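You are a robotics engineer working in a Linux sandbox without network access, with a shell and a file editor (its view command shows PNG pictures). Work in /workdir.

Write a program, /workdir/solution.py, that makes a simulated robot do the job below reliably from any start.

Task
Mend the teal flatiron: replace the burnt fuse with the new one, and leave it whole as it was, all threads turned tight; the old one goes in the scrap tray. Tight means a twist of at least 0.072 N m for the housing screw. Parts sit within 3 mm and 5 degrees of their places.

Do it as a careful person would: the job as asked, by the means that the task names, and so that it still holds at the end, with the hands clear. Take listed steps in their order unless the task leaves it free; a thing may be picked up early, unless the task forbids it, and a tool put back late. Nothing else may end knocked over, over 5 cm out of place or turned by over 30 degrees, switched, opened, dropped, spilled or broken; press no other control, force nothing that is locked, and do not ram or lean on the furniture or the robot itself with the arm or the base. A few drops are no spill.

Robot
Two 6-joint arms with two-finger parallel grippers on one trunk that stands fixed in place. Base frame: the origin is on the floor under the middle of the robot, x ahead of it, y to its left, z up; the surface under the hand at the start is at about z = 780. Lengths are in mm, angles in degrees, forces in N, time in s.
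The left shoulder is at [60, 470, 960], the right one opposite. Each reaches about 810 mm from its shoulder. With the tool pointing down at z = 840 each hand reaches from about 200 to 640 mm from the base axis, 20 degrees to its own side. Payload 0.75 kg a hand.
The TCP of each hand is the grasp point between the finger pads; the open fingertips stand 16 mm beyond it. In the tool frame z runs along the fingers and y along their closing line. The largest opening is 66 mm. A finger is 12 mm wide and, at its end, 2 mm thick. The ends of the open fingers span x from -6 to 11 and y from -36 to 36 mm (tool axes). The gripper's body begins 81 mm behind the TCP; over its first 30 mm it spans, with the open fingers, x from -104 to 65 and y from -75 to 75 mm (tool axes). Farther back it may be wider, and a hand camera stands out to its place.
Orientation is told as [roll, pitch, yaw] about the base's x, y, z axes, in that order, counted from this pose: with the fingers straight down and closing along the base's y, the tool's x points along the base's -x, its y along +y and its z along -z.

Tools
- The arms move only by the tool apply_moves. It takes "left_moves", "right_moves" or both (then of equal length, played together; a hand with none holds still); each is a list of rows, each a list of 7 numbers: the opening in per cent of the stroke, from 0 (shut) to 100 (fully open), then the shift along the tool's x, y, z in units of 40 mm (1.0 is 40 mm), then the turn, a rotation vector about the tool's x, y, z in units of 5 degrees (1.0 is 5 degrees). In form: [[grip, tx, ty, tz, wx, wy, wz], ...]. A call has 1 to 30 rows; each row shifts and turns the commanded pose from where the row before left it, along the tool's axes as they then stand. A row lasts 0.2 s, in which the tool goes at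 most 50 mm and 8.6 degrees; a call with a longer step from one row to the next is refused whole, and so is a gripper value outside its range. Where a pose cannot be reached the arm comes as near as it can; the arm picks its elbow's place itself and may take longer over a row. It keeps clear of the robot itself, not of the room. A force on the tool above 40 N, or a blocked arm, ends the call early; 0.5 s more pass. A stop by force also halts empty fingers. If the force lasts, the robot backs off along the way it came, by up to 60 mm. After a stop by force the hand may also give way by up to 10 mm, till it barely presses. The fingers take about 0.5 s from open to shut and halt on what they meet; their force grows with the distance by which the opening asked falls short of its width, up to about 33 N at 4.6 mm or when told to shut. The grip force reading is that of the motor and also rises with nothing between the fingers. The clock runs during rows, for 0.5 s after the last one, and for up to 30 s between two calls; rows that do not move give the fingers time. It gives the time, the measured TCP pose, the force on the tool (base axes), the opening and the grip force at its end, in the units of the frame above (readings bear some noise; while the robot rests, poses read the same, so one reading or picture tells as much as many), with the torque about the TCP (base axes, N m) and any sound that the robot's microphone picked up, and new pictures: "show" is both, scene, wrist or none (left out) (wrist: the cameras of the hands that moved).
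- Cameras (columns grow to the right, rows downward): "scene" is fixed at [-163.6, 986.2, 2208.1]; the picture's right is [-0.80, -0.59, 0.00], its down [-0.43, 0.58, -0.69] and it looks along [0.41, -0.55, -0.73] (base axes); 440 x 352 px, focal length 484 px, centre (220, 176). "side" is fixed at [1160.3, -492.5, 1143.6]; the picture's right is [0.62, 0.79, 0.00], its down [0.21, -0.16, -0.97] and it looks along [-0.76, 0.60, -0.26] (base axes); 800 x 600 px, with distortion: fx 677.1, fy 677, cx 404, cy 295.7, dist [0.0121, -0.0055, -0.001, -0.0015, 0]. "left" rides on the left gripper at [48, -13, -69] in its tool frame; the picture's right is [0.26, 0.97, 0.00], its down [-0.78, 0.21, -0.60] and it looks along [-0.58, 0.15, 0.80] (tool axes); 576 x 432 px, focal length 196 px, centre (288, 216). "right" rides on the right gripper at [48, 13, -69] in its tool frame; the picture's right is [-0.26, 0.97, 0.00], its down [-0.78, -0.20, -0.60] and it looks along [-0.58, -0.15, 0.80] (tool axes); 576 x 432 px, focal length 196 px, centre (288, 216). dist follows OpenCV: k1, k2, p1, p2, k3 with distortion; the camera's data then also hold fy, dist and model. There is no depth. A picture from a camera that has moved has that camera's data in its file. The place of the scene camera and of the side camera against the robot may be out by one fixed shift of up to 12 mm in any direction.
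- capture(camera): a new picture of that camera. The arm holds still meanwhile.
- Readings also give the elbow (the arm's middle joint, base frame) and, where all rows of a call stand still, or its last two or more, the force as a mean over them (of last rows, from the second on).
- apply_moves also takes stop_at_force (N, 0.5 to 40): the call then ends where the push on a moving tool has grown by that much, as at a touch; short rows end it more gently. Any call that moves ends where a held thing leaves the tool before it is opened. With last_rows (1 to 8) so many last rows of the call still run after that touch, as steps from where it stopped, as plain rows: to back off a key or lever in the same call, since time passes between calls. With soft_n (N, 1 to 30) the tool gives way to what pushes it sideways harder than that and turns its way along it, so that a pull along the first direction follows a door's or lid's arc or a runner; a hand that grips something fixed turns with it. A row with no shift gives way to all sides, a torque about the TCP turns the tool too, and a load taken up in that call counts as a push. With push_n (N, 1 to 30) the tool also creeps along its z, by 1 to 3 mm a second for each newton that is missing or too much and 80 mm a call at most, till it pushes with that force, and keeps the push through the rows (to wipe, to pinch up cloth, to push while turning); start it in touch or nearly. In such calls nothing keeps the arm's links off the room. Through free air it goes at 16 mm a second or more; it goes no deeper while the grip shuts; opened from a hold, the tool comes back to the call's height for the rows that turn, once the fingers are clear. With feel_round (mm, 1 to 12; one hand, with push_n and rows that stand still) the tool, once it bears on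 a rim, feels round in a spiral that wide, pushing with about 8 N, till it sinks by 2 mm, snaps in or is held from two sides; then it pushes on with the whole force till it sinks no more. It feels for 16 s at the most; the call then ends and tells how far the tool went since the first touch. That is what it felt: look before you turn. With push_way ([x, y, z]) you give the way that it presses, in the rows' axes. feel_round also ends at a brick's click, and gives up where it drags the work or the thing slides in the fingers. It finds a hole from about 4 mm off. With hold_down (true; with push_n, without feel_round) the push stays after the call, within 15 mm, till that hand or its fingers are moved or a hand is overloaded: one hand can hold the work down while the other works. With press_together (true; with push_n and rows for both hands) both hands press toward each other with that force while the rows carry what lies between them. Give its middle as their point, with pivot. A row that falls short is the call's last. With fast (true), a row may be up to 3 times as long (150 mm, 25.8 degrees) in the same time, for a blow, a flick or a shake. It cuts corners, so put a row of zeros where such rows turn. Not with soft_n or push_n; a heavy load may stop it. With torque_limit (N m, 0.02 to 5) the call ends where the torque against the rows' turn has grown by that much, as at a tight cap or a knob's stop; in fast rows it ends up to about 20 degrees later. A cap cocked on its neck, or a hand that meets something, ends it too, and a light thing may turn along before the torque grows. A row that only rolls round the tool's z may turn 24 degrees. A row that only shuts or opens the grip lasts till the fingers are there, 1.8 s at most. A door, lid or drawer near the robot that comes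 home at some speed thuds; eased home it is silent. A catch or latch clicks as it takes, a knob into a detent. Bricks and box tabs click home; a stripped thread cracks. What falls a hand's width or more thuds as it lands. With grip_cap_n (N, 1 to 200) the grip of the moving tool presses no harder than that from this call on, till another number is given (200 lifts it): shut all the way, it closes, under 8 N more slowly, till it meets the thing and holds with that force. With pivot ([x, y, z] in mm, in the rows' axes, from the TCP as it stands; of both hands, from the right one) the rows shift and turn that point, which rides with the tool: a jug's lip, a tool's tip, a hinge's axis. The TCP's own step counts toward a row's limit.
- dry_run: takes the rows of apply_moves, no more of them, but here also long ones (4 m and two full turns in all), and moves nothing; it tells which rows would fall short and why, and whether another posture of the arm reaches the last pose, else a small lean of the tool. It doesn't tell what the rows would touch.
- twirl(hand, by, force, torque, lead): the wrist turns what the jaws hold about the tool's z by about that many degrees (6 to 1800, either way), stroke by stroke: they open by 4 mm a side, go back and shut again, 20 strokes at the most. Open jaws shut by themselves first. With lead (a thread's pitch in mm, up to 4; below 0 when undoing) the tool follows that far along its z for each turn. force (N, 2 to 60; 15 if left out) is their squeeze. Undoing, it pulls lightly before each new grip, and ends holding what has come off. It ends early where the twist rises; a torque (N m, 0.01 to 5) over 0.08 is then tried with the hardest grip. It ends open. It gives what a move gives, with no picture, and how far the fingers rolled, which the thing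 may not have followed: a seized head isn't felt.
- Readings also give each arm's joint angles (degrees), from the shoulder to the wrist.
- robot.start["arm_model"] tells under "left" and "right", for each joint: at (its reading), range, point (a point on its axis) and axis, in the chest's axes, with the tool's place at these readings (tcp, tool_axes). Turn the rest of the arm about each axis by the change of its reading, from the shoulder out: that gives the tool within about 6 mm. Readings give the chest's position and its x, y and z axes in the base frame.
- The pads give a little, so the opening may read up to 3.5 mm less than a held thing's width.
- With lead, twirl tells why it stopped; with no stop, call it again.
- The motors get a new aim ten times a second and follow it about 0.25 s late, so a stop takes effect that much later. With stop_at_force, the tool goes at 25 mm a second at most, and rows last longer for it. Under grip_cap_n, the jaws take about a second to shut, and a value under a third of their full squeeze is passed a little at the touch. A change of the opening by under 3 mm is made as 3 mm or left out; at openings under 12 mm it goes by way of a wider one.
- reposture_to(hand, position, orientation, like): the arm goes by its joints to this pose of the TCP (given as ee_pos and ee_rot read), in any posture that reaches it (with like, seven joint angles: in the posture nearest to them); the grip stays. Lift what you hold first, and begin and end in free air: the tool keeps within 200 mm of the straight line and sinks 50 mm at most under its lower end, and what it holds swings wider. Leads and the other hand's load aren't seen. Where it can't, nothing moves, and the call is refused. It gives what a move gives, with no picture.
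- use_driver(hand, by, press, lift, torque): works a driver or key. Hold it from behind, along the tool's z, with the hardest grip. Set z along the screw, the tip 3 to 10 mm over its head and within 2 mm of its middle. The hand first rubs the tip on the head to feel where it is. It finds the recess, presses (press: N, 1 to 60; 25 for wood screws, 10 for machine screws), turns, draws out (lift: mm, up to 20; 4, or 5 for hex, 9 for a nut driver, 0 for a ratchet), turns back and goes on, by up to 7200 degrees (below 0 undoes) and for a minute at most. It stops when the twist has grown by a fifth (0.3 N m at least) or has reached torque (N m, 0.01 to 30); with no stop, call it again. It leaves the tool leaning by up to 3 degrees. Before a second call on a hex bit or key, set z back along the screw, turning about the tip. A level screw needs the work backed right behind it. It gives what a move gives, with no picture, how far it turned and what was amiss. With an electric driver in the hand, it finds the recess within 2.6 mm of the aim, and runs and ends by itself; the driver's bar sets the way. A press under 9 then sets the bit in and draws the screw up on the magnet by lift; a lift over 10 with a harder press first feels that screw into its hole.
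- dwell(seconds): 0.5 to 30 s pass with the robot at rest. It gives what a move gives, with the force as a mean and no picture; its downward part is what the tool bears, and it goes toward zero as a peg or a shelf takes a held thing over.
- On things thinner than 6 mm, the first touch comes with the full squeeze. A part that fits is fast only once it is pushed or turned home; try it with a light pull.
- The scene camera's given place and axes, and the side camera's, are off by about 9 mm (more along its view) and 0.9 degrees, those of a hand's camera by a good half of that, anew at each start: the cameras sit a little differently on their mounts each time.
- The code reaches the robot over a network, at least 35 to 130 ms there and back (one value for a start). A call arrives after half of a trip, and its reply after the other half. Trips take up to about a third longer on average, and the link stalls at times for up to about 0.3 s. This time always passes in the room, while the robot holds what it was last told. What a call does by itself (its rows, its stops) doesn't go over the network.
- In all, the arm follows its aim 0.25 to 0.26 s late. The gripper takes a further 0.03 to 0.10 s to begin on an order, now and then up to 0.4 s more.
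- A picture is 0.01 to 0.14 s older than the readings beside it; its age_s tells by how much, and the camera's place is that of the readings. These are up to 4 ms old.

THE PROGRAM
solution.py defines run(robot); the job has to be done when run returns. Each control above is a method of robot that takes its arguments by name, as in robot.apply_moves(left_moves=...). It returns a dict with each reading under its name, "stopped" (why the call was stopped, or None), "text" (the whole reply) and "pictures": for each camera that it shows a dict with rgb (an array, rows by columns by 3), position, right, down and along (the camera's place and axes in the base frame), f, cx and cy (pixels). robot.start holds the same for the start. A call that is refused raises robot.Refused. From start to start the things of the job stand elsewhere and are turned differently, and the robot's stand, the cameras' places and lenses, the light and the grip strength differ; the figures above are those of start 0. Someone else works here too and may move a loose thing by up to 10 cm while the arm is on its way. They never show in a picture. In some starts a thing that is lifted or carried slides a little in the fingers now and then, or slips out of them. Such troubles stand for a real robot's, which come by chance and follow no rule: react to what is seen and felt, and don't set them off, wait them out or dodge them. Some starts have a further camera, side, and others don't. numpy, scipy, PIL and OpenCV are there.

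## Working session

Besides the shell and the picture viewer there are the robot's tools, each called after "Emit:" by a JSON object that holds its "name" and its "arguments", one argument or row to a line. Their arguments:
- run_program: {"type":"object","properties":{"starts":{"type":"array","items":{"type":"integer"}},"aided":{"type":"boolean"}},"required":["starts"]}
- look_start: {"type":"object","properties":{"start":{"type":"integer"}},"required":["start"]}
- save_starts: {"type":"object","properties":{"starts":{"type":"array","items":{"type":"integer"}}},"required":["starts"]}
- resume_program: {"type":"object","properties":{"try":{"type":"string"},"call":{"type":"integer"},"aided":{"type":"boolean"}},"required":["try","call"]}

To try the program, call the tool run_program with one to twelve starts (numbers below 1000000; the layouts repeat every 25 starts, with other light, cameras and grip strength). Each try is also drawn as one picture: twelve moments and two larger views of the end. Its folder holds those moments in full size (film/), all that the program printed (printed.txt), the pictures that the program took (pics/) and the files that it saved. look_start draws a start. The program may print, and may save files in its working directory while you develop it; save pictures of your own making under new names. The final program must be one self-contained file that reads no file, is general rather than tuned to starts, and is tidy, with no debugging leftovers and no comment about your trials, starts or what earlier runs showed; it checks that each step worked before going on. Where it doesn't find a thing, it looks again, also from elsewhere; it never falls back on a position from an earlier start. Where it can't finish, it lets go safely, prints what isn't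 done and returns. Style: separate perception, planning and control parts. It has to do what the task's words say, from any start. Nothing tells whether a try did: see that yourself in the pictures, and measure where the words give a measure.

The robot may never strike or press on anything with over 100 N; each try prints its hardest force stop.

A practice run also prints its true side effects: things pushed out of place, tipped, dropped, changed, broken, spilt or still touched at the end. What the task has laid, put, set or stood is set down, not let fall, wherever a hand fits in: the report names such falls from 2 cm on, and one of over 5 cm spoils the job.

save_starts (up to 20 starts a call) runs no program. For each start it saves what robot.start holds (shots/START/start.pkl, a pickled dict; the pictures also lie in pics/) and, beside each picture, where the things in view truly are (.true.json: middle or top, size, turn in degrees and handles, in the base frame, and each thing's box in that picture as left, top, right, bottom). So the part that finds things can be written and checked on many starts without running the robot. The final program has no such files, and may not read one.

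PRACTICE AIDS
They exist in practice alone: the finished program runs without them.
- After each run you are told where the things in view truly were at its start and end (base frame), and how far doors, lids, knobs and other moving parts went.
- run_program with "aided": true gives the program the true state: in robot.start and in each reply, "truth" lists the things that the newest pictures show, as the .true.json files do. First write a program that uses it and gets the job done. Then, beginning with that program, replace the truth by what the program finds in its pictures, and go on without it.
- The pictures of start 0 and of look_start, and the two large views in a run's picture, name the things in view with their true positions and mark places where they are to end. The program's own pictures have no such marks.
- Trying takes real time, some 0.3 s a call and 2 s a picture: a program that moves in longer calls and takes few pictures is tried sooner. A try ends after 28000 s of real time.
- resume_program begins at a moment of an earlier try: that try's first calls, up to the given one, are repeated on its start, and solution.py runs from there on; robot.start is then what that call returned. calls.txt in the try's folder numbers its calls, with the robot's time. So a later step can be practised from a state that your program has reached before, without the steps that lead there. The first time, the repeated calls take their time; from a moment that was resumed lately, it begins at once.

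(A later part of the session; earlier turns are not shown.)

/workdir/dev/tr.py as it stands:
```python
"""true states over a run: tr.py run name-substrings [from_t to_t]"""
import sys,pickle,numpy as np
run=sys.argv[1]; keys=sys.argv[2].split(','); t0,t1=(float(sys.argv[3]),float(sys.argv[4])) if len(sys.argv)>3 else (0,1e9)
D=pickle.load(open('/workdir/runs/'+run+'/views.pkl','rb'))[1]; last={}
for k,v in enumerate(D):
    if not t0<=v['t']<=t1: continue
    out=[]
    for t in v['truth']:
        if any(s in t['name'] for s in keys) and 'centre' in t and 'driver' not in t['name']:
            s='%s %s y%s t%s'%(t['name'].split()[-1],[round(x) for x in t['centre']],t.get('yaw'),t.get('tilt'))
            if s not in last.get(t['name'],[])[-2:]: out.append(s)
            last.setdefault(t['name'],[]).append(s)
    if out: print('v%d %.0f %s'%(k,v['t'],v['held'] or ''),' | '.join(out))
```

```bash
cd /workdir && mkdir -p bak/07 && cp src/* bak/07/ && for r in 150 158 162 167 172; do echo == $r; python dev/tr.py 061_start$r housing,soleplate,screw 900 5000 | cut -c1-200 | head -14; done
```

```text
== 150
v53 903  housing [454, 32, 874] y92.0 t0 | screw [457, -76, 855] y-43.0 t24 | screw [471, 104, 857] y-178.0 t76 | soleplate [455, 19, 822] y92.0 t0
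v60 975  housing [454, 33, 874] y92.0 t0 | screw [457, -74, 855] y-36.0 t0 | screw [471, 105, 857] y-178.0 t76 | soleplate [455, 19, 822] y91.0 t0
v63 1032  housing [453, 33, 874] y91.0 t0 | screw [453, -72, 856] y-12.0 t50 | screw [471, 104, 857] y-179.0 t76 | soleplate [454, 20, 822] y91.0 t0
v67 1067  screw [456, -71, 857] y-27.0 t44
v68 1083  screw [458, -74, 857] y-5.0 t77
v69 1097  screw [455, -74, 857] y-9.0 t77 | screw [471, 105, 857] y-179.0 t76
v70 1124  screw [455, -78, 857] y-5.0 t80
v73 1181  screw [455, -78, 857] y-4.0 t80
v79 1262  screw [455, -79, 857] y-5.0 t80 | screw [471, 104, 857] y-179.0 t76
v85 1340  housing [453, 33, 874] y90.0 t0 | screw [454, -79, 857] y-5.0 t80 | soleplate [453, 20, 822] y90.0 t0
v91 1418  housing [454, 32, 874] y91.0 t0 | screw [455, -80, 857] y-5.0 t80 | soleplate [454, 19, 822] y90.0 t0
v97 1497  housing [453, 32, 874] y90.0 t0 | screw [455, -80, 857] y-5.0 t81
v103 1569  screw [454, -81, 857] y-4.0 t83
v115 1721  housing [454, 33, 874] y90.0 t0 | screw [455, -80, 857] y-3.0 t83 | screw [472, 104, 857] y-179.0 t76
== 158
v56 934  housing [505, 134, 874] y90.0 t0 | screw [505, 27, 855] y-140.0 t0 | screw [504, 216, 855] y140.0 t0 | soleplate [505, 120, 822] y90.0 t0
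v57 977  housing [505, 134, 874] y91.0 t0 | screw [506, 26, 855] y-169.0 t0 | screw [504, 215, 855] y140.0 t0 | soleplate [505, 119, 822] y91.0 t0
v58 1019  housing [505, 133, 874] y91.0 t0 | screw [506, 25, 855] y-174.0 t0 | screw [504, 214, 855] y140.0 t0
v59 1060  screw [506, 25, 855] y-171.0 t0 | soleplate [506, 119, 822] y91.0 t0
v60 1103  screw [506, 25, 855] y-162.0 t0 | soleplate [506, 118, 822] y91.0 t0
v61 1146  screw [506, 25, 855] y-160.0 t0
v62 1157  screw [507, 25, 855] y-85.0 t0
v63 1184  screw [507, 25, 855] y-84.0 t0 | soleplate [506, 119, 822] y91.0 t0
v65 1217  screw [505, 27, 856] y-87.0 t35 | screw [503, 216, 856] y152.0 t31 | soleplate [506, 118, 822] y91.0 t0
v67 1242  housing [505, 132, 874] y91.0 t0 | screw [505, 27, 856] y-91.0 t47 | screw [504, 211, 857] y176.0 t79
v70 1273  screw [511, 32, 857] y-160.0 t74
v71 1296  housing [505, 135, 874] y91.0 t0 | screw [505, 24, 857] y175.0 t80 | screw [504, 213, 857] y176.0 t80 | soleplate [506, 120, 822] y91.0 t0
v74 1342  housing [503, 136, 874] y91.0 t0 | screw [503, 24, 857] y175.0 t81 | screw [502, 213, 857] y176.0 t80 | soleplate [505, 121, 822] y91.0 t0
v80 1418  housing [504, 135, 874] y91.0 t0 | screw [503, 23, 857] y174.0 t81 | soleplate [504, 121, 822] y91.0 t0
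== 162
v52 910  housing [404, 133, 874] y92.0 t0 | screw [408, 26, 855] y-19.0 t0 | screw [402, 214, 855] y-22.0 t0 | soleplate [405, 119, 822] y92.0 t0
v53 929  screw [408, 26, 855] y-30.0 t0
v55 950  housing [404, 133, 874] y91.0 t0 | screw [407, 26, 855] y-34.0 t0 | screw [402, 215, 855] y-22.0 t0 | soleplate [405, 119, 822] y91.0 t0
v56 966  housing [404, 134, 874] y91.0 t0 | screw [407, 26, 855] y-35.0 t0 | screw [402, 214, 855] y-23.0 t0
v57 1007  housing [405, 133, 874] y91.0 t0 | screw [407, 25, 855] y74.0 t0 | screw [403, 214, 855] y-23.0 t0
v58 1056  screw [407, 25, 855] y158.0 t0 | screw [403, 214, 855] y-22.0 t0
v59 1099  housing [406, 133, 874] y91.0 t0 | screw [407, 25, 855] y-20.0 t0 | screw [404, 213, 855] y-22.0 t0 | soleplate [406, 118, 822] y91.0 t0
v60 1144  screw [407, 25, 855] y161.0 t0
v61 1188  screw [407, 25, 855] y2.0 t0 | screw [404, 213, 855] y-21.0 t0
v62 1225  housing [406, 132, 874] y91.0 t0 | screw [407, 25, 855] y87.0 t0
v63 1247  screw [407, 25, 855] y82.0 t0
v65 1260 housing housing [404, 134, 889] y91.0 t0 | screw [407, 26, 864] y73.0 t0 | screw [404, 215, 865] y-25.0 t0 | soleplate [406, 119, 822] y91.0 t0
v66 1272  housing [399, 136, 880] y91.0 t7 | screw [402, 29, 858] y72.0 t21 | screw [401, 218, 858] y-25.0 t14
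v71 1311 housing housing [403, 134, 930] y91.0 t1 | screw [404, 28, 905] y74.0 t1 | screw [401, 217, 907] y-24.0 t1
== 167
v53 908  housing [454, 133, 874] y92.0 t0 | screw [457, 26, 855] y-156.0 t0 | screw [451, 215, 855] y154.0 t0 | soleplate [455, 119, 822] y92.0 t0
v54 953  screw [457, 26, 855] y-74.0 t0
v55 992  screw [457, 26, 855] y35.0 t0
v56 1008  screw [457, 26, 855] y130.0 t0
v57 1034  screw [457, 26, 855] y146.0 t0
v59 1047 housing housing [453, 134, 887] y92.0 t4 | screw [458, 24, 870] y147.0 t4 | screw [451, 214, 858] y154.0 t1 | soleplate [455, 119, 823] y92.0 t1
v60 1070  screw [455, 28, 856] y143.0 t37 | screw [452, 215, 855] y154.0 t0 | soleplate [455, 119, 822] y91.0 t0
v62 1086  screw [459, 27, 855] y130.0 t31
v63 1097  screw [459, 27, 855] y147.0 t29
v64 1108  screw [459, 27, 855] y171.0 t30
v65 1130  housing [454, 132, 874] y92.0 t0 | screw [455, 28, 857] y-169.0 t42
v66 1146  screw [460, 28, 856] y165.0 t42
v68 1162  screw [460, 28, 856] y166.0 t40
v69 1174  housing [455, 133, 874] y92.0 t0
== 172
v61 902  housing [505, 191, 874] y90.0 t0 | screw [505, 83, 852] y7.0 t0 | screw [505, 272, 855] y2.0 t0 | soleplate [505, 176, 822] y90.0 t0
v62 920  screw [507, 83, 852] y19.0 t0 | soleplate [506, 176, 822] y91.0 t0
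v63 941  housing [506, 191, 874] y90.0 t0 | screw [507, 83, 852] y61.0 t0 | screw [504, 272, 855] y2.0 t0
v64 973  housing [504, 191, 874] y89.0 t0 | screw [503, 83, 852] y156.0 t0 | screw [505, 272, 855] y1.0 t0 | soleplate [504, 176, 822] y89.0 t0
v65 996  screw [507, 83, 852] y-164.0 t0 | screw [505, 272, 855] y2.0 t0
v66 1030  housing [505, 191, 874] y89.0 t0 | screw [503, 82, 852] y-130.0 t0 | screw [505, 271, 855] y1.0 t0
v67 1051  housing [505, 191, 874] y90.0 t0 | screw [506, 82, 852] y-75.0 t0 | screw [505, 271, 855] y2.0 t0
v68 1069  screw [506, 83, 852] y-38.0 t0 | soleplate [505, 176, 822] y90.0 t0
v69 1104  screw [506, 83, 853] y90.0 t0 | screw [505, 272, 855] y2.0 t0
v70 1153  housing [506, 191, 874] y90.0 t0 | screw [507, 83, 853] y-76.0 t0 | screw [505, 272, 855] y3.0 t0
v71 1200  screw [507, 83, 853] y51.0 t0
v72 1231  housing [505, 191, 874] y90.0 t0 | screw [506, 82, 854] y146.0 t0 | screw [505, 271, 855] y3.0 t0 | soleplate [506, 176, 822] y90.0 t0
v73 1277  housing [505, 190, 874] y90.0 t0 | screw [506, 82, 854] y-35.0 t0 | screw [504, 271, 855] y3.0 t0 | soleplate [505, 175, 822] y90.0 t0
v74 1322  screw [506, 81, 854] y165.0 t0 | screw [504, 270, 855] y3.0 t0
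```

```bash
cd /workdir && grep -n "== topple\|START\|RESULT\|DROP\|\*\*" runs/061_start153/log.txt | cut -c1-170 | tail -32; echo; grep -n "== topple\|START\|RESULT\|DROP\|\*\*" runs/061_start155/log.txt | cut -c1-170 | tail -24
```

```text
383: 858.8  378 == topple wall 1597
403: 899.5  410 START nose 0
406: 899.5  411 START rear 0
408: 899.5  411 == topple wall 1654
425: 917.2  428    DROP housing from [-0.1 -3.9 35.3 -2.6 -0.3  0.1]
430: 922.1  433    ** Mishap stopped: the held thing left the tool
438: 930.8  442 START nose 9
441: 930.8  443 START rear 23
453: 950.5  453  ** Mishap the rear screw is not where it was
465: 958.0  462 RESULT rear 23 -> 25
467: 958.0  462 == topple wall 1739
481: 982.7  473   ** Mishap the iron is not where it had been
483: 982.7  473 == topple wall 1764
492: 993.3  481  ** Mishap the iron is not where it was
494: 993.3  481 == topple wall 1775
503:1000.7  489  ** Mishap the iron is not where it was
505:1000.7  489 == topple wall 1782
515:1008.2  497  ** Mishap the iron is not where it was
517:1008.2  497 == topple wall 1791
532:1028.7  517  ** Mishap the fingers did not get hold
534:1028.7  517 == topple wall 1823
541:1031.3  520     ** Mishap the iron has moved
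545:1031.3  521 START nose 8
548:1031.3  522 START rear 13
550:1031.3  522 == topple wall 1828
601:1148.2  573      ** Stuck the iron is nowhere to be seen

926:1190.4  753    ** Mishap the iron is not where it was
930:1190.4  754 START nose 5
933:1190.4  755 START rear 5
935:1190.4  755 == topple wall 2198
945:1198.1  763    ** Mishap the iron is not where it was
949:1198.1  764 START nose 4
952:1198.1  765 START rear 5
954:1198.1  765 == topple wall 2213
963:1205.7  773  ** Mishap the iron is not where it was
965:1205.7  773 == topple wall 2226
974:1213.4  781  ** Mishap the iron is not where it was
976:1213.4  781 == topple wall 2239
985:1221.0  789  ** Mishap the iron is not where it was
987:1221.0  789 == topple wall 2251
996:1228.4  797  ** Mishap the iron is not where it was
998:1228.4  797 == topple wall 2265
1007:1235.8  805  ** Mishap the iron is not where it was
1009:1235.8  805 == topple wall 2278
1018:1243.3  813  ** Mishap the iron is not where it was
1020:1243.3  813 == topple wall 2292
1029:1250.9  821  ** Mishap the iron is not where it was
1031:1250.9  821 == topple wall 2303
1040:1258.7  829  ** Mishap the iron is not where it was
1041:1258.7  829 ** Stuck the iron is not where it was
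```

```bash
cd /workdir && sed -n 408,445p runs/061_start153/log.txt | cut -c1-260; echo; grep -n "TRUE" runs/061_start155/log.txt | cut -c1-200 | head -24
```

```text
 899.5  411 == topple wall 1654
 899.5  411  >pick housing grip(left lean 8 w 29.5 hd -0)
 899.5  411   >close_on iron grip(left lean 8 w 29.5 hd -0)
 902.1  413     <travel left [469.1  75.4 955.3] e[ 0.6 -0.5 -3.3  0.2  0.1  0.2] F[ 3.6 -2.8  1.3] tz 0.026 gap 46.4 
 902.1  414     VIEW 58 left screw [457, -24, 855] y-160.0 t0| screw [451, 165, 855] y100.0 t0| needle [452, 138, 843] y102.0 t0| soleplate [454, 69, 822] y92.0 t0
 902.1  414     sight iron q0.91 n179 d [-1.5  0.4  0.5 -0.2  0.1 -0.2] sd [0.3 0.1 0.3 0.1 0.2 0.2]
 902.1  414    <locate iron [466.1  88.7 856.9] [465.6  96.3 790.1] y92.8 t0.2 
 904.6  417    VIEW 59 left 
 904.6  417    sight iron q0.87 n143 d [ 0.1 -0.5  0.3 -0.1  0.1  0. ] sd [0.3 0.1 0.2 0.1 0.2 0.2]
 904.6  417    <settle [467.5  75.9 931.7] e[ 0.6  0.1  0.3 -0.2 -0.3 -0.3] F[ 6.1 -5.3  0.5] tz 0.002 gap 46.4 
 907.8  420    <sink [-4.93,False] [466.5  76.7 908.5] e[-0.4  0.9 -4.9  0.5  0.8  0.1] F[ 1.6 -0.3  1.4] tz -0.019 gap 46.4 
 911.7  424    <settle [465.6  76.  911.1] e[-1.3  0.2 -2.3  0.3  0.4  0.1] F[-6.2  6.1 -1. ] tz -0.020 gap 46.4 
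 913.0  425    <grip [0,3] [466.3  76.2 910.9]  F[-3.   2.9 -0.1] tz -0.014 gap 28.0 
 913.0  425   >draw_out housing grip(left lean 8 w 29.5 hd -0)
 915.2  427     VIEW 60 left housing [453, 84, 892] y92.0 t3| screw [457, -26, 874] y-160.0 t3| screw [452, 165, 865] y100.0 t3| needle [452, 138, 856] y104.0 t3| soleplate [455, 71, 822] y91.0 t0
 915.2  427     sight housing q0.79 n132 d [ 0.8 -2.9  1.8 -3.3 -1.1 -0.2] sd [0.4 0.2 0.2 0.1 0.2 0.2]
 915.2  427    <weigh_up [ 0.2 -0.3 -3.   0.9 -3.4  0.3] F[-1.4  1.3 -5.2] 
 917.2  428    DROP housing from [-0.1 -3.9 35.3 -2.6 -0.3  0.1]
 918.6  429    <grip [34.50,3] [466.7  77.1 947.9]  F[-1.7  1.4 -4.7] tz 0.022 gap 35.0 
 921.3  431    <grip [0,4] [466.5  77.5 961.5]  F[-4.3  3.7 -0.4] tz -0.030 gap 31.2 
 921.3  432    TRUE housing [436, 84, 922] y90.0 t23 | screw [427, -25, 901] y-161.0 t23 | screw [428, 166, 899] y96.0 t23 | needle [424, 139, 891] y103.0 t23 | soleplate [455, 71, 822] y91.0 t0
 922.1  433    resync left lead was [ 0.  -1.1 -0.3 -0.3 -0.2 -0.1] moved [ 0.3  0.3 -1.6  0.1 -0.   0. ] 
 922.1  433    ** Mishap stopped: the held thing left the tool
 922.1  433 <recover  
 926.2  437 <sink [43.95,True] [467.1  75.2 957.4] e[ 0.2 -0.5 43.9 -0.2 -0.5  0. ] F[-4.6  4.1  6.5] tz 0.043 gap 31.2 
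 926.2  437 >release
 928.4  439  <grip [46,3] [467.   75.  956.1]  F[ 3.4 -2.9  2. ] tz 0.015 gap 46.1 
 930.8  441  <back_off [466.3  76.4 999.1]  F[-6.9  6.7 -3.2] tz 0.026 gap 46.1 
 930.8  441 <recover  
 930.8  442 TRUE screw [458, -23, 858] y-155.0 t23 | screw [461, 163, 882] y92.0 t9
 930.8  442 START nose 9
 930.8  442 <recover  
 930.8  443 TRUE screw [458, -23, 858] y-155.0 t23 | screw [461, 163, 882] y92.0 t9
 930.8  443 START rear 23
 930.8  443 >stand_over rear
 930.8  443  <stance stance(right rear lean 18 to 170 sw 22.5) 
 938.5  445   <travel left [ 311.7  493.3 1079.7] e[ 1.7 -0.2 -0.3  0.2 -0.5 -0. ] F[-0.1  0.2 -0.3] tz 0.040 gap 46.1 
 945.5  447   <travel right [469.3 -17.4 913.3] e[-1.4 -1.9 -0.1 -0.2 -0.2  0.1] F[0.8 1.1 0.1] tz 0.039 gap 29.6 

375: 874.1  396 TRUE screw [357, 25, 855] y-158.0 t0 | screw [354, 214, 855] y71.0 t0
378: 874.1  397 TRUE screw [357, 25, 855] y-158.0 t0 | screw [354, 214, 855] y71.0 t0
399: 899.6  422 TRUE screw [358, 22, 857] y-157.0 t9 | screw [355, 211, 858] y72.0 t9
402: 899.6  423 TRUE screw [358, 22, 857] y-157.0 t9 | screw [355, 211, 858] y72.0 t9
418: 907.2  432 TRUE screw [360, 22, 857] y-155.0 t9 | screw [358, 211, 857] y75.0 t6
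421: 907.2  433 TRUE screw [360, 22, 857] y-155.0 t9 | screw [358, 211, 857] y75.0 t6
437: 914.9  442 TRUE screw [363, 23, 856] y-150.0 t6 | screw [359, 212, 856] y73.0 t5
440: 914.9  443 TRUE screw [363, 23, 856] y-150.0 t6 | screw [359, 212, 856] y73.0 t5
500: 953.1  484 TRUE screw [363, 24, 856] y-150.0 t5 | screw [358, 213, 857] y68.0 t3
503: 953.1  485 TRUE screw [363, 24, 856] y-150.0 t5 | screw [358, 213, 857] y68.0 t3
530: 968.4  502 TRUE screw [364, 24, 856] y-150.0 t5 | screw [358, 213, 857] y68.0 t1
533: 968.4  503 TRUE screw [364, 24, 856] y-150.0 t5 | screw [358, 213, 857] y68.0 t1
560: 983.7  520 TRUE screw [363, 24, 856] y-151.0 t5 | screw [358, 213, 857] y68.0 t2
563: 983.7  521 TRUE screw [363, 24, 856] y-151.0 t5 | screw [358, 213, 857] y68.0 t2
579: 991.3  530 TRUE screw [363, 24, 856] y-151.0 t5 | screw [359, 213, 857] y68.0 t1
582: 991.3  531 TRUE screw [363, 24, 856] y-151.0 t5 | screw [359, 213, 857] y68.0 t1
664:1044.4  588 TRUE screw [364, 24, 856] y-152.0 t5 | screw [358, 212, 857] y68.0 t3
667:1044.4  589 TRUE screw [364, 24, 856] y-152.0 t5 | screw [358, 212, 857] y68.0 t3
694:1059.7  606 TRUE screw [364, 23, 856] y-152.0 t5 | screw [358, 212, 857] y68.0 t6
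697:1059.7  607 TRUE screw [364, 23, 856] y-152.0 t5 | screw [358, 212, 857] y68.0 t6
713:1067.5  616 TRUE screw [363, 23, 856] y-153.0 t5 | screw [358, 212, 857] y68.0 t6
716:1067.5  617 TRUE screw [363, 23, 856] y-153.0 t5 | screw [358, 212, 857] y68.0 t6
743:1082.8  634 TRUE screw [364, 23, 856] y-153.0 t5 | screw [358, 212, 857] y68.0 t5
746:1082.8  635 TRUE screw [364, 23, 856] y-153.0 t5 | screw [358, 212, 857] y68.0 t5
```

```bash
cd /workdir && grep -n -A12 "DROP housing" runs/061_start1{60,62,66,67}/log.txt | grep "DROP\|TRUE\|seek_fallen" | cut -c1-300
```

```text
runs/061_start160/log.txt:1385:2452.2 1327  DROP housing from [  5.5 323.3  39.8  -0.8   0.1 -90.1]
runs/061_start160/log.txt-1388-2456.8 1331  TRUE housing [358, 362, 845] y0.0 t0 | screw [250, 362, 820] y84.0 t0 | screw [439, 361, 822] y125.0 t0 | needle [412, 362, 826] y15.0 t1 | soleplate [355, 25, 822] y90.0 t0
runs/061_start162/log.txt:503:1261.9  531    DROP housing from [-5.   4.4 15.8  0.6  1.1 -0.3]
runs/061_start162/log.txt-506-1266.3  535    TRUE housing [399, 136, 880] y91.0 t7 | screw [402, 29, 858] y72.0 t21 | screw [401, 218, 858] y-25.0 t14 | needle [402, 189, 848] y97.0 t7 | soleplate [406, 119, 822] y91.0 t0
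runs/061_start162/log.txt:991:1917.2 1018    DROP housing from [-3.   3.3 28.5  0.6  0.7 -0.3]
runs/061_start162/log.txt-994-1921.7 1022    TRUE housing [403, 134, 874] y90.0 t0 | screw [403, 19, 857] y12.0 t82 | screw [405, 211, 857] y-136.0 t80 | needle [403, 189, 843] y99.0 t0 | soleplate [403, 120, 822] y90.0 t0
runs/061_start162/log.txt:1130:2074.2 1124    DROP housing from [-5.1  4.  17.7  0.5  1.  -0.2]
runs/061_start162/log.txt-1133-2078.6 1128    TRUE housing [396, 137, 880] y90.0 t7 | screw [398, 23, 863] y10.0 t82 | screw [399, 214, 863] y-153.0 t83 | needle [400, 190, 847] y105.0 t7 | soleplate [403, 120, 822] y90.0 t0
runs/061_start162/log.txt:1515:2580.6 1484    DROP housing from [-4.6  4.7 23.6  0.8  1.4 -0.3]
runs/061_start162/log.txt-1518-2584.8 1488    TRUE housing [396, 137, 880] y90.0 t7 | screw [398, 23, 863] y9.0 t82 | screw [399, 213, 863] y-156.0 t85 | needle [401, 190, 847] y104.0 t7 | soleplate [403, 120, 822] y90.0 t0
runs/061_start162/log.txt:1999:3256.7 1968    DROP housing from [-5.   3.2 24.9  0.9  1.   0.2]
runs/061_start162/log.txt-2002-3261.2 1972    TRUE housing [403, 134, 874] y91.0 t0 | screw [404, 20, 857] y9.0 t83 | screw [403, 210, 857] y-162.0 t83 | needle [403, 189, 843] y97.0 t0 | soleplate [403, 120, 822] y90.0 t0
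runs/061_start166/log.txt:1160:2007.0 1162     DROP housing from [109.9 324.5   3.6   1.    0.4  89.9]
runs/061_start166/log.txt-1163-2011.1 1166     TRUE housing [510, 410, 846] y180.0 t0 | needle [455, 409, 826] y-165.0 t3 | soleplate [403, 71, 822] y90.0 t0
```

```bash
cd /workdir && grep -l "held thing\|left the tool\|slipped" runs/05[4-9]*/log.txt runs/06[01]*/log.txt | while read f; do echo "== $f"; grep -n "!!.*\(left the tool\|held thing\)" $f | cut -c1-230; done; echo; for r in 055 057 058 061; do echo $r; cat runs/${r}_*/log.txt | grep -o "<*>pick [a-z]* \?[a-z]*" | sed 's/ grip//' | sort | uniq -c | tr '\n' ';'; echo; done
```

```text
== runs/054_start26/log.txt
329: 670.5  337   !! [] stopped in row 24 (left hand): the held thing left the tool; the commanded pose is now the measured one F [ 1.  -2.   1.2]
== runs/054_start30/log.txt
173: 291.4  159   !! [] stopped in row 8 (right hand): the held thing left the tool; the commanded pose is now the measured one F [2.2 2.4 0.2]
== runs/054_start42/log.txt
257: 440.4  225   !! [] stopped in row 7 (right hand): the held thing left the tool; the commanded pose is now the measured one F [-0.8 -0.5  0.4]
== runs/057_start100/log.txt
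234: 418.4  226   !! [] stopped in row 24 (left hand): the held thing left the tool; the commanded pose is now the measured one F [-1.1  0.   0.5]
252: 443.0  242   !! [] stopped in row 14 (left hand): the held thing left the tool; the commanded pose is now the measured one F [-0.2  0.5  1.2]
280: 491.9  274   !! [] stopped in row 24 (left hand): the held thing left the tool; the commanded pose is now the measured one F [-1.3  0.9 -0.6]
512: 918.6  523   !! [] stopped in row 8 (right hand): the held thing left the tool; the commanded pose is now the measured one F [-0.7 -0.1  0.1]
522: 935.1  534   !! [] stopped in row 24 (right hand): the held thing left the tool; the commanded pose is now the measured one F [-1.1 -0.6 -0.4]
1057:1857.7 1139   !! [] stopped in row 24 (left hand): the held thing left the tool; the commanded pose is now the measured one F [-0.6 -0.1 -0.3]
1117:1975.8 1214   !! [] stopped in row 24 (left hand): the held thing left the tool; the commanded pose is now the measured one F [ 1.1 -1.   2.5]
1158:2045.1 1252   !! [] stopped in row 24 (left hand): the held thing left the tool; the commanded pose is now the measured one F [ 0.8 -0.5  0.3]
1185:2095.3 1284   !! [] stopped in row 24 (left hand): the held thing left the tool; the commanded pose is now the measured one F [ 0.4 -0.8  0.1]
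1202:2128.1 1304   !! [] stopped in row 24 (left hand): the held thing left the tool; the commanded pose is now the measured one F [ 0.6 -0.5  1.2]
1211:2141.8 1313   !! [] stopped in row 24 (left hand): the held thing left the tool; the commanded pose is now the measured one F [-0.6  0.6  0.5]
1220:2160.9 1327   !! [] stopped in row 24 (left hand): the held thing left the tool; the commanded pose is now the measured one F [ 0.8 -0.9  1.4]
1259:2215.6 1364   !! [] stopped in row 24 (left hand): the held thing left the tool; the commanded pose is now the measured one F [-0.5  0.   0.7]
1330:2332.5 1439   !! [] stopped in row 24 (left hand): the held thing left the tool; the commanded pose is now the measured one F [ 0.9 -1.7  0.9]
1339:2347.3 1450   !! [] stopped in row 16 (left hand): the held thing left the tool; the commanded pose is now the measured one F [ 1.1 -0.7  0.5]
== runs/057_start101/log.txt
241: 438.9  241   !! [] stopped in row 16 (left hand): the held thing left the tool; the commanded pose is now the measured one F [-0.5 -0.1  0.6]
== runs/057_start103/log.txt
218: 373.2  209   !! [] stopped in row 16 (left hand): the held thing left the tool; the commanded pose is now the measured one F [ 2.2 -1.   1. ]
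289: 500.2  296   !! [] stopped in row 24 (left hand): the held thing left the tool; the commanded pose is now the measured one F [ 2.5 -1.3  1. ]
== runs/057_start104/log.txt
199: 340.5  190   !! [] stopped in row 24 (left hand): the held thing left the tool; the commanded pose is now the measured one F [-0.1 -0.6  0. ]
217: 369.1  210   !! [] stopped in row 24 (left hand): the held thing left the tool; the commanded pose is now the measured one F [0.4 0.8 5.2]
251: 430.6  253   !! [] stopped in row 24 (left hand): the held thing left the tool; the commanded pose is now the measured one F [ 1.3 -1.8  0.7]
1371:2296.4 1522   !! [] stopped in row 16 (left hand): the held thing left the tool; the commanded pose is now the measured one F [-2.  -0.1 -0.4]
1464:2469.2 1628   !! [] stopped in row 24 (left hand): the held thing left the tool; the commanded pose is now the measured one F [ 1.5 -0.6  0.2]
1654:2842.2 1869  !! [] stopped in row 4 (right hand): the held thing left the tool; the commanded pose is now the measured one F [1.3 1.5 0.3]
1661:2859.6 1881   !! [] stopped in row 24 (right hand): the held thing left the tool; the commanded pose is now the measured one F [-0.1  1.3  0.9]
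1704:2929.4 1932  !! [] stopped in row 4 (right hand): the held thing left the tool; the commanded pose is now the measured one F [-0.5 -1.  -0.9]
1743:2993.8 1980   !! [] stopped in row 24 (right hand): the held thing left the tool; the commanded pose is now the measured one F [ 0.3  1.3 -0.4]
== runs/057_start110/log.txt
248: 458.8  256   !! [] stopped in row 24 (left hand): the held thing left the tool; the commanded pose is now the measured one F [-2.4  0.7  0.7]
== runs/057_start112/log.txt
232: 433.8  240   !! [] stopped in row 24 (left hand): the held thing left the tool; the commanded pose is now the measured one F [-0.5  0.   2.6]
823:1461.7  864     !! [] stopped in row 5 (left hand): the held thing left the tool; the commanded pose is now the measured one F [ 0.5  0.  -2.9]
1288:2308.3 1466   !! [] stopped in row 24 (left hand): the held thing left the tool; the commanded pose is now the measured one F [ 1.3  0.1 -0.5]
1538:2787.0 1813  !! [] stopped in row 3 (left hand): the held thing left the tool; the commanded pose is now the measured one F [ 0.6 -2.3 -0.1]
1545:2802.7 1823   !! [] stopped in row 24 (left hand): the held thing left the tool; the commanded pose is now the measured one F [-0.7  0.   2.2]
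1631:2950.6 1932   !! [] stopped in row 24 (left hand): the held thing left the tool; the commanded pose is now the measured one F [-0.2 -0.3  0.2]
1697:3078.6 2027  !! [] stopped in row 3 (left hand): the held thing left the tool; the commanded pose is now the measured one F [-0.8  0.4 -0.1]
== runs/057_start122/log.txt
202: 350.9  194   !! [] stopped in row 24 (left hand): the held thing left the tool; the commanded pose is now the measured one F [ 1.2 -2.4  0.9]
221: 386.4  214   !! [] stopped in row 24 (left hand): the held thing left the tool; the commanded pose is now the measured one F [ 0.7 -1.   2.1]
== runs/058_start125/log.txt
220: 512.8  226   !! [] stopped in row 24 (left hand): the held thing left the tool; the commanded pose is now the measured one F [ 1.5 -1.9  1.7]
693:1599.3  771   !! [] stopped in row 24 (left hand): the held thing left the tool; the commanded pose is now the measured one F [-2.4  2.1  0.7]
703:1624.2  782   !! [] stopped in row 24 (left hand): the held thing left the tool; the commanded pose is now the measured one F [ 0.1 -0.2  0.9]
817:1901.9  912   !! [] stopped in row 24 (right hand): the held thing left the tool; the commanded pose is now the measured one F [0.8 0.5 0.3]
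== runs/058_start127/log.txt
604:1329.1  704  !! [] stopped in row 4 (left hand): the held thing left the tool; the commanded pose is now the measured one F [ 2.5 -2.7  0.9]
676:1413.7  768  !! ['heard: thud'] stopped in row 7 (left hand): the held thing left the tool; the commanded pose is now the measured one F [ 3.  -1.8  1.8]
791:1640.6  888   !! [] stopped in row 24 (left hand): the held thing left the tool; the commanded pose is now the measured one F [-0.2 -0.8  0.4]
983:2085.1 1144   !! [] stopped in row 24 (right hand): the held thing left the tool; the commanded pose is now the measured one F [0.5 0.8 0.1]
996:2128.5 1158   !! [] stopped in row 15 (right hand): the held thing left the tool; the commanded pose is now the measured one F [0.3 0.5 1.4]
== runs/058_start128/log.txt
313: 698.2  336   !! [] stopped in row 14 (right hand): the held thing left the tool; the commanded pose is now the measured one F [-0.7 -0.5 -0.2]
337: 778.3  356   !! [] stopped in row 24 (right hand): the held thing left the tool; the commanded pose is now the measured one F [2.9 2.3 2. ]
== runs/058_start130/log.txt
939:1924.3 1105   !! [] stopped in row 13 (left hand): the held thing left the tool; the commanded pose is now the measured one F [-0.4  0.3 -0.5]
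949:1941.2 1115   !! [] stopped in row 24 (left hand): the held thing left the tool; the commanded pose is now the measured one F [-0.2  0.3  1.3]
1086:2264.7 1263   !! [] stopped in row 21 (right hand): the held thing left the tool; the commanded pose is now the measured one F [-0.2  0.2  0.2]
== runs/058_start133/log.txt
306: 663.7  334   !! [] stopped in row 24 (right hand): the held thing left the tool; the commanded pose is now the measured one F [-5.3 -5.1 -0.5]
323: 684.4  346   !! [] stopped in row 16 (right hand): the held thing left the tool; the commanded pose is now the measured one F [-0.3 -0.8  0.8]
369: 749.1  397   !! [] stopped in row 7 (right hand): the held thing left the tool; the commanded pose is now the measured one F [-5.5 -4.1  0.2]
405: 823.3  439   !! [] stopped in row 15 (right hand): the held thing left the tool; the commanded pose is now the measured one F [-3.  -1.9  0.9]
519:1157.4  576   !! [] stopped in row 24 (right hand): the held thing left the tool; the commanded pose is now the measured one F [-1.6 -1.4 -0.9]
932:1854.9 1042   !! [] stopped in row 23 (left hand): the held thing left the tool; the commanded pose is now the measured one F [-2.3  0.3 -0.9]
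943:1881.6 1056   !! [] stopped in row 24 (left hand): the held thing left the tool; the commanded pose is now the measured one F [-0.8 -0.5  1.2]
977:1950.8 1094   !! [] stopped in row 23 (left hand): the held thing left the tool; the commanded pose is now the measured one F [0.6 0.3 0.5]
1117:2295.5 1266   !! [] stopped in row 7 (right hand): the held thing left the tool; the commanded pose is now the measured one F [-0.3  0.2  2.3]
1137:2346.5 1302   !! [] stopped in row 24 (right hand): the held thing left the tool; the commanded pose is now the measured one F [-1.3  0.3  0.6]
1146:2362.1 1315   !! [] stopped in row 14 (right hand): the held thing left the tool; the commanded pose is now the measured one F [4.7 4.  1.4]
1183:2418.3 1364   !! [] stopped in row 16 (right hand): the held thing left the tool; the commanded pose is now the measured one F [-3.8 -3.7  0.2]
1192:2433.6 1377   !! [] stopped in row 15 (right hand): the held thing left the tool; the commanded pose is now the measured one F [-0.7  1.1  1.5]
1233:2491.7 1421   !! [] stopped in row 22 (right hand): the held thing left the tool; the commanded pose is now the measured one F [4.6 4.1 1.1]
1257:2535.4 1449   !! [] stopped in row 24 (right hand): the held thing left the tool; the commanded pose is now the measured one F [0.1 1.3 0.5]
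1280:2556.0 1467   !! [] stopped in row 15 (right hand): the held thing left the tool; the commanded pose is now the measured one F [4.5 4.5 1.8]
1289:2574.4 1479   !! [] stopped in row 24 (right hand): the held thing left the tool; the commanded pose is now the measured one F [-0.5 -0.5  0.3]
1298:2590.5 1490   !! [] stopped in row 22 (right hand): the held thing left the tool; the commanded pose is now the measured one F [0.7 0.8 0.4]
1307:2602.7 1499   !! [] stopped in row 15 (right hand): the held thing left the tool; the commanded pose is now the measured one F [-0.5 -0.4  0.8]
1366:2706.8 1558   !! [] stopped in row 23 (right hand): the held thing left the tool; the commanded pose is now the measured one F [3.7 3.8 1. ]
1376:2729.6 1570   !! [] stopped in row 16 (right hand): the held thing left the tool; the commanded pose is now the measured one F [0.9 0.8 1.2]
1403:2791.7 1600   !! [] stopped in row 8 (right hand): the held thing left the tool; the commanded pose is now the measured one F [0.2 1.5 0.8]
1412:2803.1 1612   !! [] stopped in row 5 (right hand): the held thing left the tool; the commanded pose is now the measured one F [-0.6 -1.7  0.4]
1448:2890.0 1653   !! [] stopped in row 7 (right hand): the held thing left the tool; the commanded pose is now the measured one F [-2.1 -1.8 -0.7]
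1476:2944.3 1696   !! [] stopped in row 23 (right hand): the held thing left the tool; the commanded pose is now the measured one F [0.8 1.1 1.7]
1496:2987.4 1723   !! [] stopped in row 22 (right hand): the held thing left the tool; the commanded pose is now the measured one F [-1.6  0.9  1.1]
1507:3011.5 1742   !! [] stopped in row 23 (right hand): the held thing left the tool; the commanded pose is now the measured one F [3.2 4.3 0.3]
1516:3025.2 1753   !! [] stopped in row 16 (right hand): the held thing left the tool; the commanded pose is now the measured one F [1.1 2.3 1.6]
== runs/058_start135/log.txt
540:1141.5  564     !! [] stopped in row 6 (left hand): the held thing left the tool; the commanded pose is now the measured one F [ 0.1  0.8 -2.5]
721:1507.1  787   !! [] stopped in row 24 (left hand): the held thing left the tool; the commanded pose is now the measured one F [-0.1 -1.5  1.6]
== runs/058_start137/log.txt
331: 742.0  341   !! [] stopped in row 6 (right hand): the held thing left the tool; the commanded pose is now the measured one F [-3.9 -5.  -0.5]
407: 931.0  410    !! [] stopped in row 6 (left hand): the held thing left the tool; the commanded pose is now the measured one F [ 0.2  0.3 -2.1]
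== runs/058_start142/log.txt
300: 626.6  313   !! [] stopped in row 15 (right hand): the held thing left the tool; the commanded pose is now the measured one F [3.5 3.9 3. ]
376: 761.5  413   !! [] stopped in row 14 (right hand): the held thing left the tool; the commanded pose is now the measured one F [-3.4 -2.   0.6]
403: 826.9  450   !! [] stopped in row 24 (right hand): the held thing left the tool; the commanded pose is now the measured one F [-2.3 -1.7  4.4]
429: 891.7  481   !! [] stopped in row 21 (right hand): the held thing left the tool; the commanded pose is now the measured one F [-0.7 -0.5 -0.4]
472:1007.1  535   !! [] stopped in row 16 (right hand): the held thing left the tool; the commanded pose is now the measured one F [5.3 5.7 2.4]
== runs/058_start147/log.txt
265: 584.4  263   !! [] stopped in row 7 (right hand): the held thing left the tool; the commanded pose is now the measured one F [3.4 2.2 4. ]
299: 649.2  309   !! [] stopped in row 24 (right hand): the held thing left the tool; the commanded pose is now the measured one F [-2.6 -5.   4.2]
337: 719.2  356   !! [] stopped in row 24 (right hand): the held thing left the tool; the commanded pose is now the measured one F [-2.1 -2.5  3.4]
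356: 757.7  381   !! [] stopped in row 7 (right hand): the held thing left the tool; the commanded pose is now the measured one F [ 1.  -0.7  2.3]
366: 774.6  393   !! [] stopped in row 23 (right hand): the held thing left the tool; the commanded pose is now the measured one F [-1.1 -1.2  1.3]
406: 886.3  447   !! [] stopped in row 24 (right hand): the held thing left the tool; the commanded pose is now the measured one F [-2.1 -0.7  0. ]
428: 955.3  472   !! [] stopped in row 14 (right hand): the held thing left the tool; the commanded pose is now the measured one F [ 0.4 -1.   0.6]
917:1946.2 1004   !! [] stopped in row 14 (left hand): the held thing left the tool; the commanded pose is now the measured one F [1.3 0.2 1.3]
== runs/058_start148/log.txt
373: 877.9  396    !! [] stopped in row 7 (left hand): the held thing left the tool; the commanded pose is now the measured one F [-0.4 -0.2 -1.8]
== runs/061_start150/log.txt
== runs/061_start151/log.txt
== runs/061_start153/log.txt
320: 655.8  317   !! [] stopped in row 23 (right hand): the held thing left the tool; the commanded pose is now the measured one F [-0.5 -0.8  1.6]
== runs/061_start154/log.txt
601:1126.8  574    !! [] stopped in row 7 (left hand): the held thing left the tool; the commanded pose is now the measured one F [-0.8  1.1 -3.4]
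858:1428.5  770  !! [] stopped in row 6 (left hand): the held thing left the tool; the commanded pose is now the measured one F [-0.8 -0.4 -2. ]
1316:2012.8 1229    !! [] stopped in row 2 (left hand): the held thing left the tool; the commanded pose is now the measured one F [-1.4  0.8  0.4]
== runs/061_start158/log.txt
221: 411.9  223   !! [] stopped in row 8 (left hand): the held thing left the tool; the commanded pose is now the measured one F [ 1.9 -2.2  1.3]
289: 611.5  304   !! [] stopped in row 6 (right hand): the held thing left the tool; the commanded pose is now the measured one F [-0.2 -0.8  3.3]
321: 667.0  339   !! [] stopped in row 23 (right hand): the held thing left the tool; the commanded pose is now the measured one F [2.  1.3 3. ]
341: 694.8  361  !! [] stopped in row 3 (right hand): the held thing left the tool; the commanded pose is now the measured one F [3.5 2.9 0. ]
349: 707.2  370   !! [] stopped in row 14 (right hand): the held thing left the tool; the commanded pose is now the measured one F [1.3 1.7 1.2]
360: 726.8  382   !! [] stopped in row 6 (right hand): the held thing left the tool; the commanded pose is now the measured one F [-1.9 -1.6  0. ]
370: 744.2  391   !! [] stopped in row 7 (right hand): the held thing left the tool; the commanded pose is now the measured one F [ 1.1 -0.6  1.1]
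401: 842.8  431   !! [] stopped in row 24 (right hand): the held thing left the tool; the commanded pose is now the measured one F [-1.9 -1.2  0.5]
== runs/061_start160/log.txt
== runs/061_start162/log.txt
== runs/061_start166/log.txt
1302:2282.9 1289   !! [] stopped in row 7 (left hand): the held thing left the tool; the commanded pose is now the measured one F [-2.2  1.5  0.2]
1480:2687.2 1505   !! [] stopped in row 16 (right hand): the held thing left the tool; the commanded pose is now the measured one F [-2.8 -1.6 -0.2]
1491:2710.8 1517   !! [] stopped in row 21 (right hand): the held thing left the tool; the commanded pose is now the measured one F [-0.1  0.6  1.2]
== runs/061_start167/log.txt
298: 623.3  311  !! [] stopped in row 3 (right hand): the held thing left the tool; the commanded pose is now the measured one F [-0.5  1.1  0.8]
308: 638.6  325   !! [] stopped in row 5 (right hand): the held thing left the tool; the commanded pose is now the measured one F [-0.8 -1.1 -0.2]
338: 716.3  362   !! [] stopped in row 15 (right hand): the held thing left the tool; the commanded pose is now the measured one F [1.6 2.1 0.6]
350: 747.0  373   !! [] stopped in row 24 (right hand): the held thing left the tool; the commanded pose is now the measured one F [-0.2  0.1  0.3]
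== runs/061_start172/log.txt
304: 644.3  308   !! [] stopped in row 24 (right hand): the held thing left the tool; the commanded pose is now the measured one F [-1.7 -1.6  0.9]
315: 661.1  320   !! [] stopped in row 24 (right hand): the held thing left the tool; the commanded pose is now the measured one F [-1.5 -2.2  0.5]
325: 668.0  326   !! [] stopped in row 8 (right hand): the held thing left the tool; the commanded pose is now the measured one F [-3.2 -3.1  2.2]
334: 691.0  345   !! [] stopped in row 16 (right hand): the held thing left the tool; the commanded pose is now the measured one F [-2.8 -2.6  0.3]
427: 847.4  451   !! [] stopped in row 3 (right hand): the held thing left the tool; the commanded pose is now the measured one F [-1.2 -2.3  2. ]
446: 901.1  474   !! [] stopped in row 14 (right hand): the held thing left the tool; the commanded pose is now the measured one F [-0.3  0.1  0.2]
463: 939.6  493   !! [] stopped in row 24 (right hand): the held thing left the tool; the commanded pose is now the measured one F [0.9 1.4 1.5]
483: 995.2  520   !! [] stopped in row 16 (right hand): the held thing left the tool; the commanded pose is now the measured one F [-0.7  1.2  1.3]
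635:1555.7  704   !! [] stopped in row 24 (right hand): the held thing left the tool; the commanded pose is now the measured one F [ 1.  -1.   1.4]
== runs/061_start173/log.txt

055
     12 >pick heel rest;      1 >pick housing;
057
     17 >pick burnt fuse;     11 >pick heel rest;     16 >pick housing;      4 >pick new fuse;     11 >pick skirt;     13 >pick tank;
058
      9 >pick burnt fuse;     17 >pick heel rest;     21 >pick housing;      8 >pick new fuse;     15 >pick skirt;     18 >pick tank;
061
     14 >pick burnt fuse;     12 >pick heel rest;     61 >pick housing;     12 >pick new fuse;     26 >pick skirt;     24 >pick tank;
```

View /workdir/start0/pics/000_side.png

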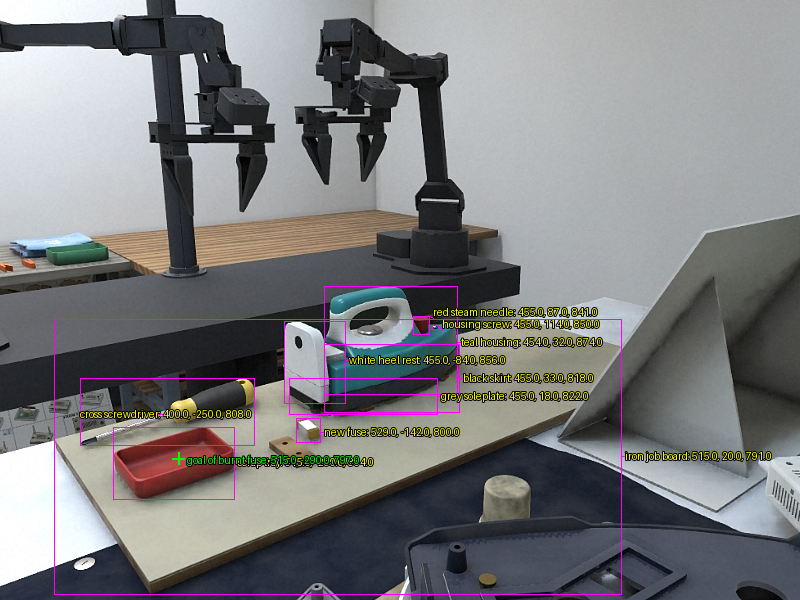

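```bash
cd /workdir && for x in 057_start112:823 058_start127:676 058_start135:540 058_start137:407 058_start148:373 061_start154:601 061_start154:858 061_start154:1316; do r=${x%:*}; n=${x#*:}; echo "== $x: $(head -$n runs/$r/log.txt | grep '>pick' | tail -1 | cut -c1-90) | $(head -$n runs/$r/log.txt | grep '==' | tail -1 | cut -c1-70)"; t=$(sed -n ${n}p runs/$r/log.txt | cut -c1-6); python dev/tr.py $r housing,screw,needle $t $(python -c "print($t+25)") | head -2 | cut -c1-250; done
```

```text
== 057_start112:823: 1444.9  852   >pick skirt grip(left lean 0 w 27.3 hd -0) | 1444.9  852 == put the skirt on wall 2522
v119 1466  housing [512, 462, 846] y180.0 t0 | screw [432, 463, 822] y-69.0 t0 | needle [458, 463, 826] y-31.0 t1
== 058_start127:676: 1392.4  754   >pick housing grip(left lean 14 w 29.5 hd -0) | 1392.4  754 == put the housing on wall 2117
v95 1418  housing [438, 262, 846] y164.0 t0 | screw [360, 284, 821] y156.0 t0 | needle [385, 277, 823] y151.0 t27
== 058_start135:540: 1113.8  546   >pick skirt grip(left lean 0 w 27.3 hd -0) | 1113.8  546 == put the skirt on wall 1791
v76 1145  housing [363, 361, 845] y0.0 t0 | screw [443, 361, 822] y-55.0 t0 | needle [416, 360, 821] y11.0 t35
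== 058_start137:407:  910.8  395  >pick housing grip(left lean 0 w 29.5 hd -0) |  898.8  390 == take the housing off wall 1559
v60 934  housing [404, 132, 874] y90.0 t0 | screw [408, 24, 857] y23.0 t37 | screw [404, 214, 855] y-133.0 t0 | needle [403, 186, 844] y104.0 t4
== 058_start148:373:  857.7  381  >pick housing grip(left lean 0 w 29.5 hd -0) |  843.9  376 == take the housing off wall 1448
v54 882  housing [354, 84, 874] y92.0 t0 | screw [357, -26, 856] y-109.0 t32 | screw [353, 163, 856] y-174.0 t31 | needle [353, 138, 843] y111.0 t0
== 061_start154:601: 1107.1  558  >pick skirt grip(left lean 0 w 27.3 hd -0) | 1043.4  522 == x skirt 116.65253624783986 wall 1840
v79 1133  housing [413, 362, 845] y0.0 t0 | screw [305, 361, 820] y-29.0 t0 | needle [466, 363, 826] y9.0 t6
== 061_start154:858: 1402.0  753   >pick skirt grip(left lean 0 w 27.3 hd -0) | 1354.5  722 == x skirt 0 wall 2218
v108 1435  housing [413, 362, 845] y0.0 t0 | screw [305, 361, 820] y-29.0 t0 | needle [466, 363, 826] y9.0 t7
v109 1440  screw [493, 361, 822] y-88.0 t0
== 061_start154:1316: 1889.8 1123   >pick housing grip(left lean 8 w 29.5 hd -0) | 1941.5 1168 == turn the nose screw tight wall 2899
v160 2019  housing [405, 34, 874] y91.0 t0 | screw [407, -72, 855] y47.0 t0 | screw [405, 122, 857] y0.0 t69 | needle [404, 90, 843] y108.0 t0
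```

```bash
cd /workdir && sed -n 380,399p runs/061_start155/log.txt | cut -c1-230; python dev/tr.py 061_start155 housing,screw,needle,tank,skirt 870 910 | cut -c1-330
```

```text
 874.1  397 <recover  
 874.1  397 == topple wall 1633
 874.1  397 >close_on iron grip(left lean 0 w 29.5 hd -0)
 876.9  399   <travel left [352.7 111.7 957. ] e[ 0.2 -0.7  0.2 -0.2 -0.2  0. ] F[-1.3  1.6 -1. ] tz 0.010 gap 45.6 
 876.9  400   VIEW 52 left screw [357, 25, 855] y-158.0 t0| screw [354, 214, 855] y71.0 t0| needle [354, 187, 843] y89.0 t0
 876.9  400   sight iron q0.88 n205 d [-0.4  0.6  0.5 -0.1  0.2  0.1] sd [0.4 0.1 0.3 0.1 0.3 0.2]
 876.9  400  <locate iron [351.8 125.7 855.8] [351.4 133.3 789.1] y90.9 t0.3 
 879.4  403  VIEW 53 left 
 879.4  403  sight iron q0.89 n153 d [ 0.6 -1.2  0.5 -0.1  0.  -0.2] sd [0.3 0.1 0.2 0.2 0.2 0.2]
 880.7  404  <settle [351.9 112.5 928.7] e[-0.6  0.6 -1.5  0.1  0.1  0.1] F[ 1.1 -2.3 -1.2] tz 0.020 gap 45.6 
 883.7  407  <sink [0.05,False] [352.5 111.6 912.2] e[ 0.  -0.4  0.   0.2  0.2  0.1] F[-0.1 -0.7  1.1] tz -0.000 gap 45.6 
 883.7  407  <settle [352.5 111.6 912.2] e[ 0.  -0.4  0.   0.2  0.2  0.1] F[-0.1 -0.7  1.1] tz -0.000 gap 45.6 
 885.1  408  <grip [0,3] [352.3 111.8 911.6]  F[0.3 0.3 5. ] tz 0.031 gap 29.5 
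 887.9  410 <settle [350.9 110.4 925.4] e[-0.2  0.2  0.8  0.   0.  -0. ] F[ 0.8 -0.1 -5. ] tz -0.010 gap 29.5 
 893.9  416 <sink [2.40,True] [351.6 109.4 918. ] e[ 0.5 -0.8  2.4 -0.4  0.   0.3] F[ 0.1 -2.5  9.9] tz -0.040 gap 29.5 
 894.9  417 <sink [6.27,True] [351.6 109.8 917.8] e[-0.7 -2.   6.3 -0.4  0.2  0.2] F[ 0.1 -3.9  9.6] tz -0.190 gap 29.5 
 897.2  419 <grip [46,3] [351.8 110.  918.1]  F[-0.5  0.3 -0.8] tz 0.000 gap 45.6 
 899.6  421 <back_off [350.9 110.6 963.4]  F[ 0.1 -1.2 -2.7] tz 0.021 gap 45.6 
 899.6  421 <recover  
 899.6  422 TRUE screw [358, 22, 857] y-157.0 t9 | screw [355, 211, 858] y72.0 t9
v52 877  skirt [355, 133, 818] y91.0 t0 | housing [355, 132, 874] y91.0 t0 | screw [357, 25, 855] y-158.0 t0 | screw [354, 214, 855] y71.0 t0 | needle [354, 187, 843] y89.0 t0
v54 902  skirt [353, 135, 818] y91.0 t0 | housing [358, 130, 881] y91.0 t6 | screw [358, 22, 857] y-157.0 t9 | screw [355, 211, 858] y72.0 t9 | needle [354, 186, 847] y89.0 t6
v55 905  skirt [353, 135, 823] y91.0 t7 | housing [359, 130, 880] y91.0 t8 | screw [359, 22, 857] y-156.0 t10 | screw [356, 211, 858] y74.0 t11 | needle [355, 186, 847] y86.0 t8
v56 910  housing [360, 131, 880] y91.0 t6 | screw [360, 22, 857] y-155.0 t9 | screw [358, 211, 857] y75.0 t6 | needle [355, 186, 847] y88.0 t7
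```

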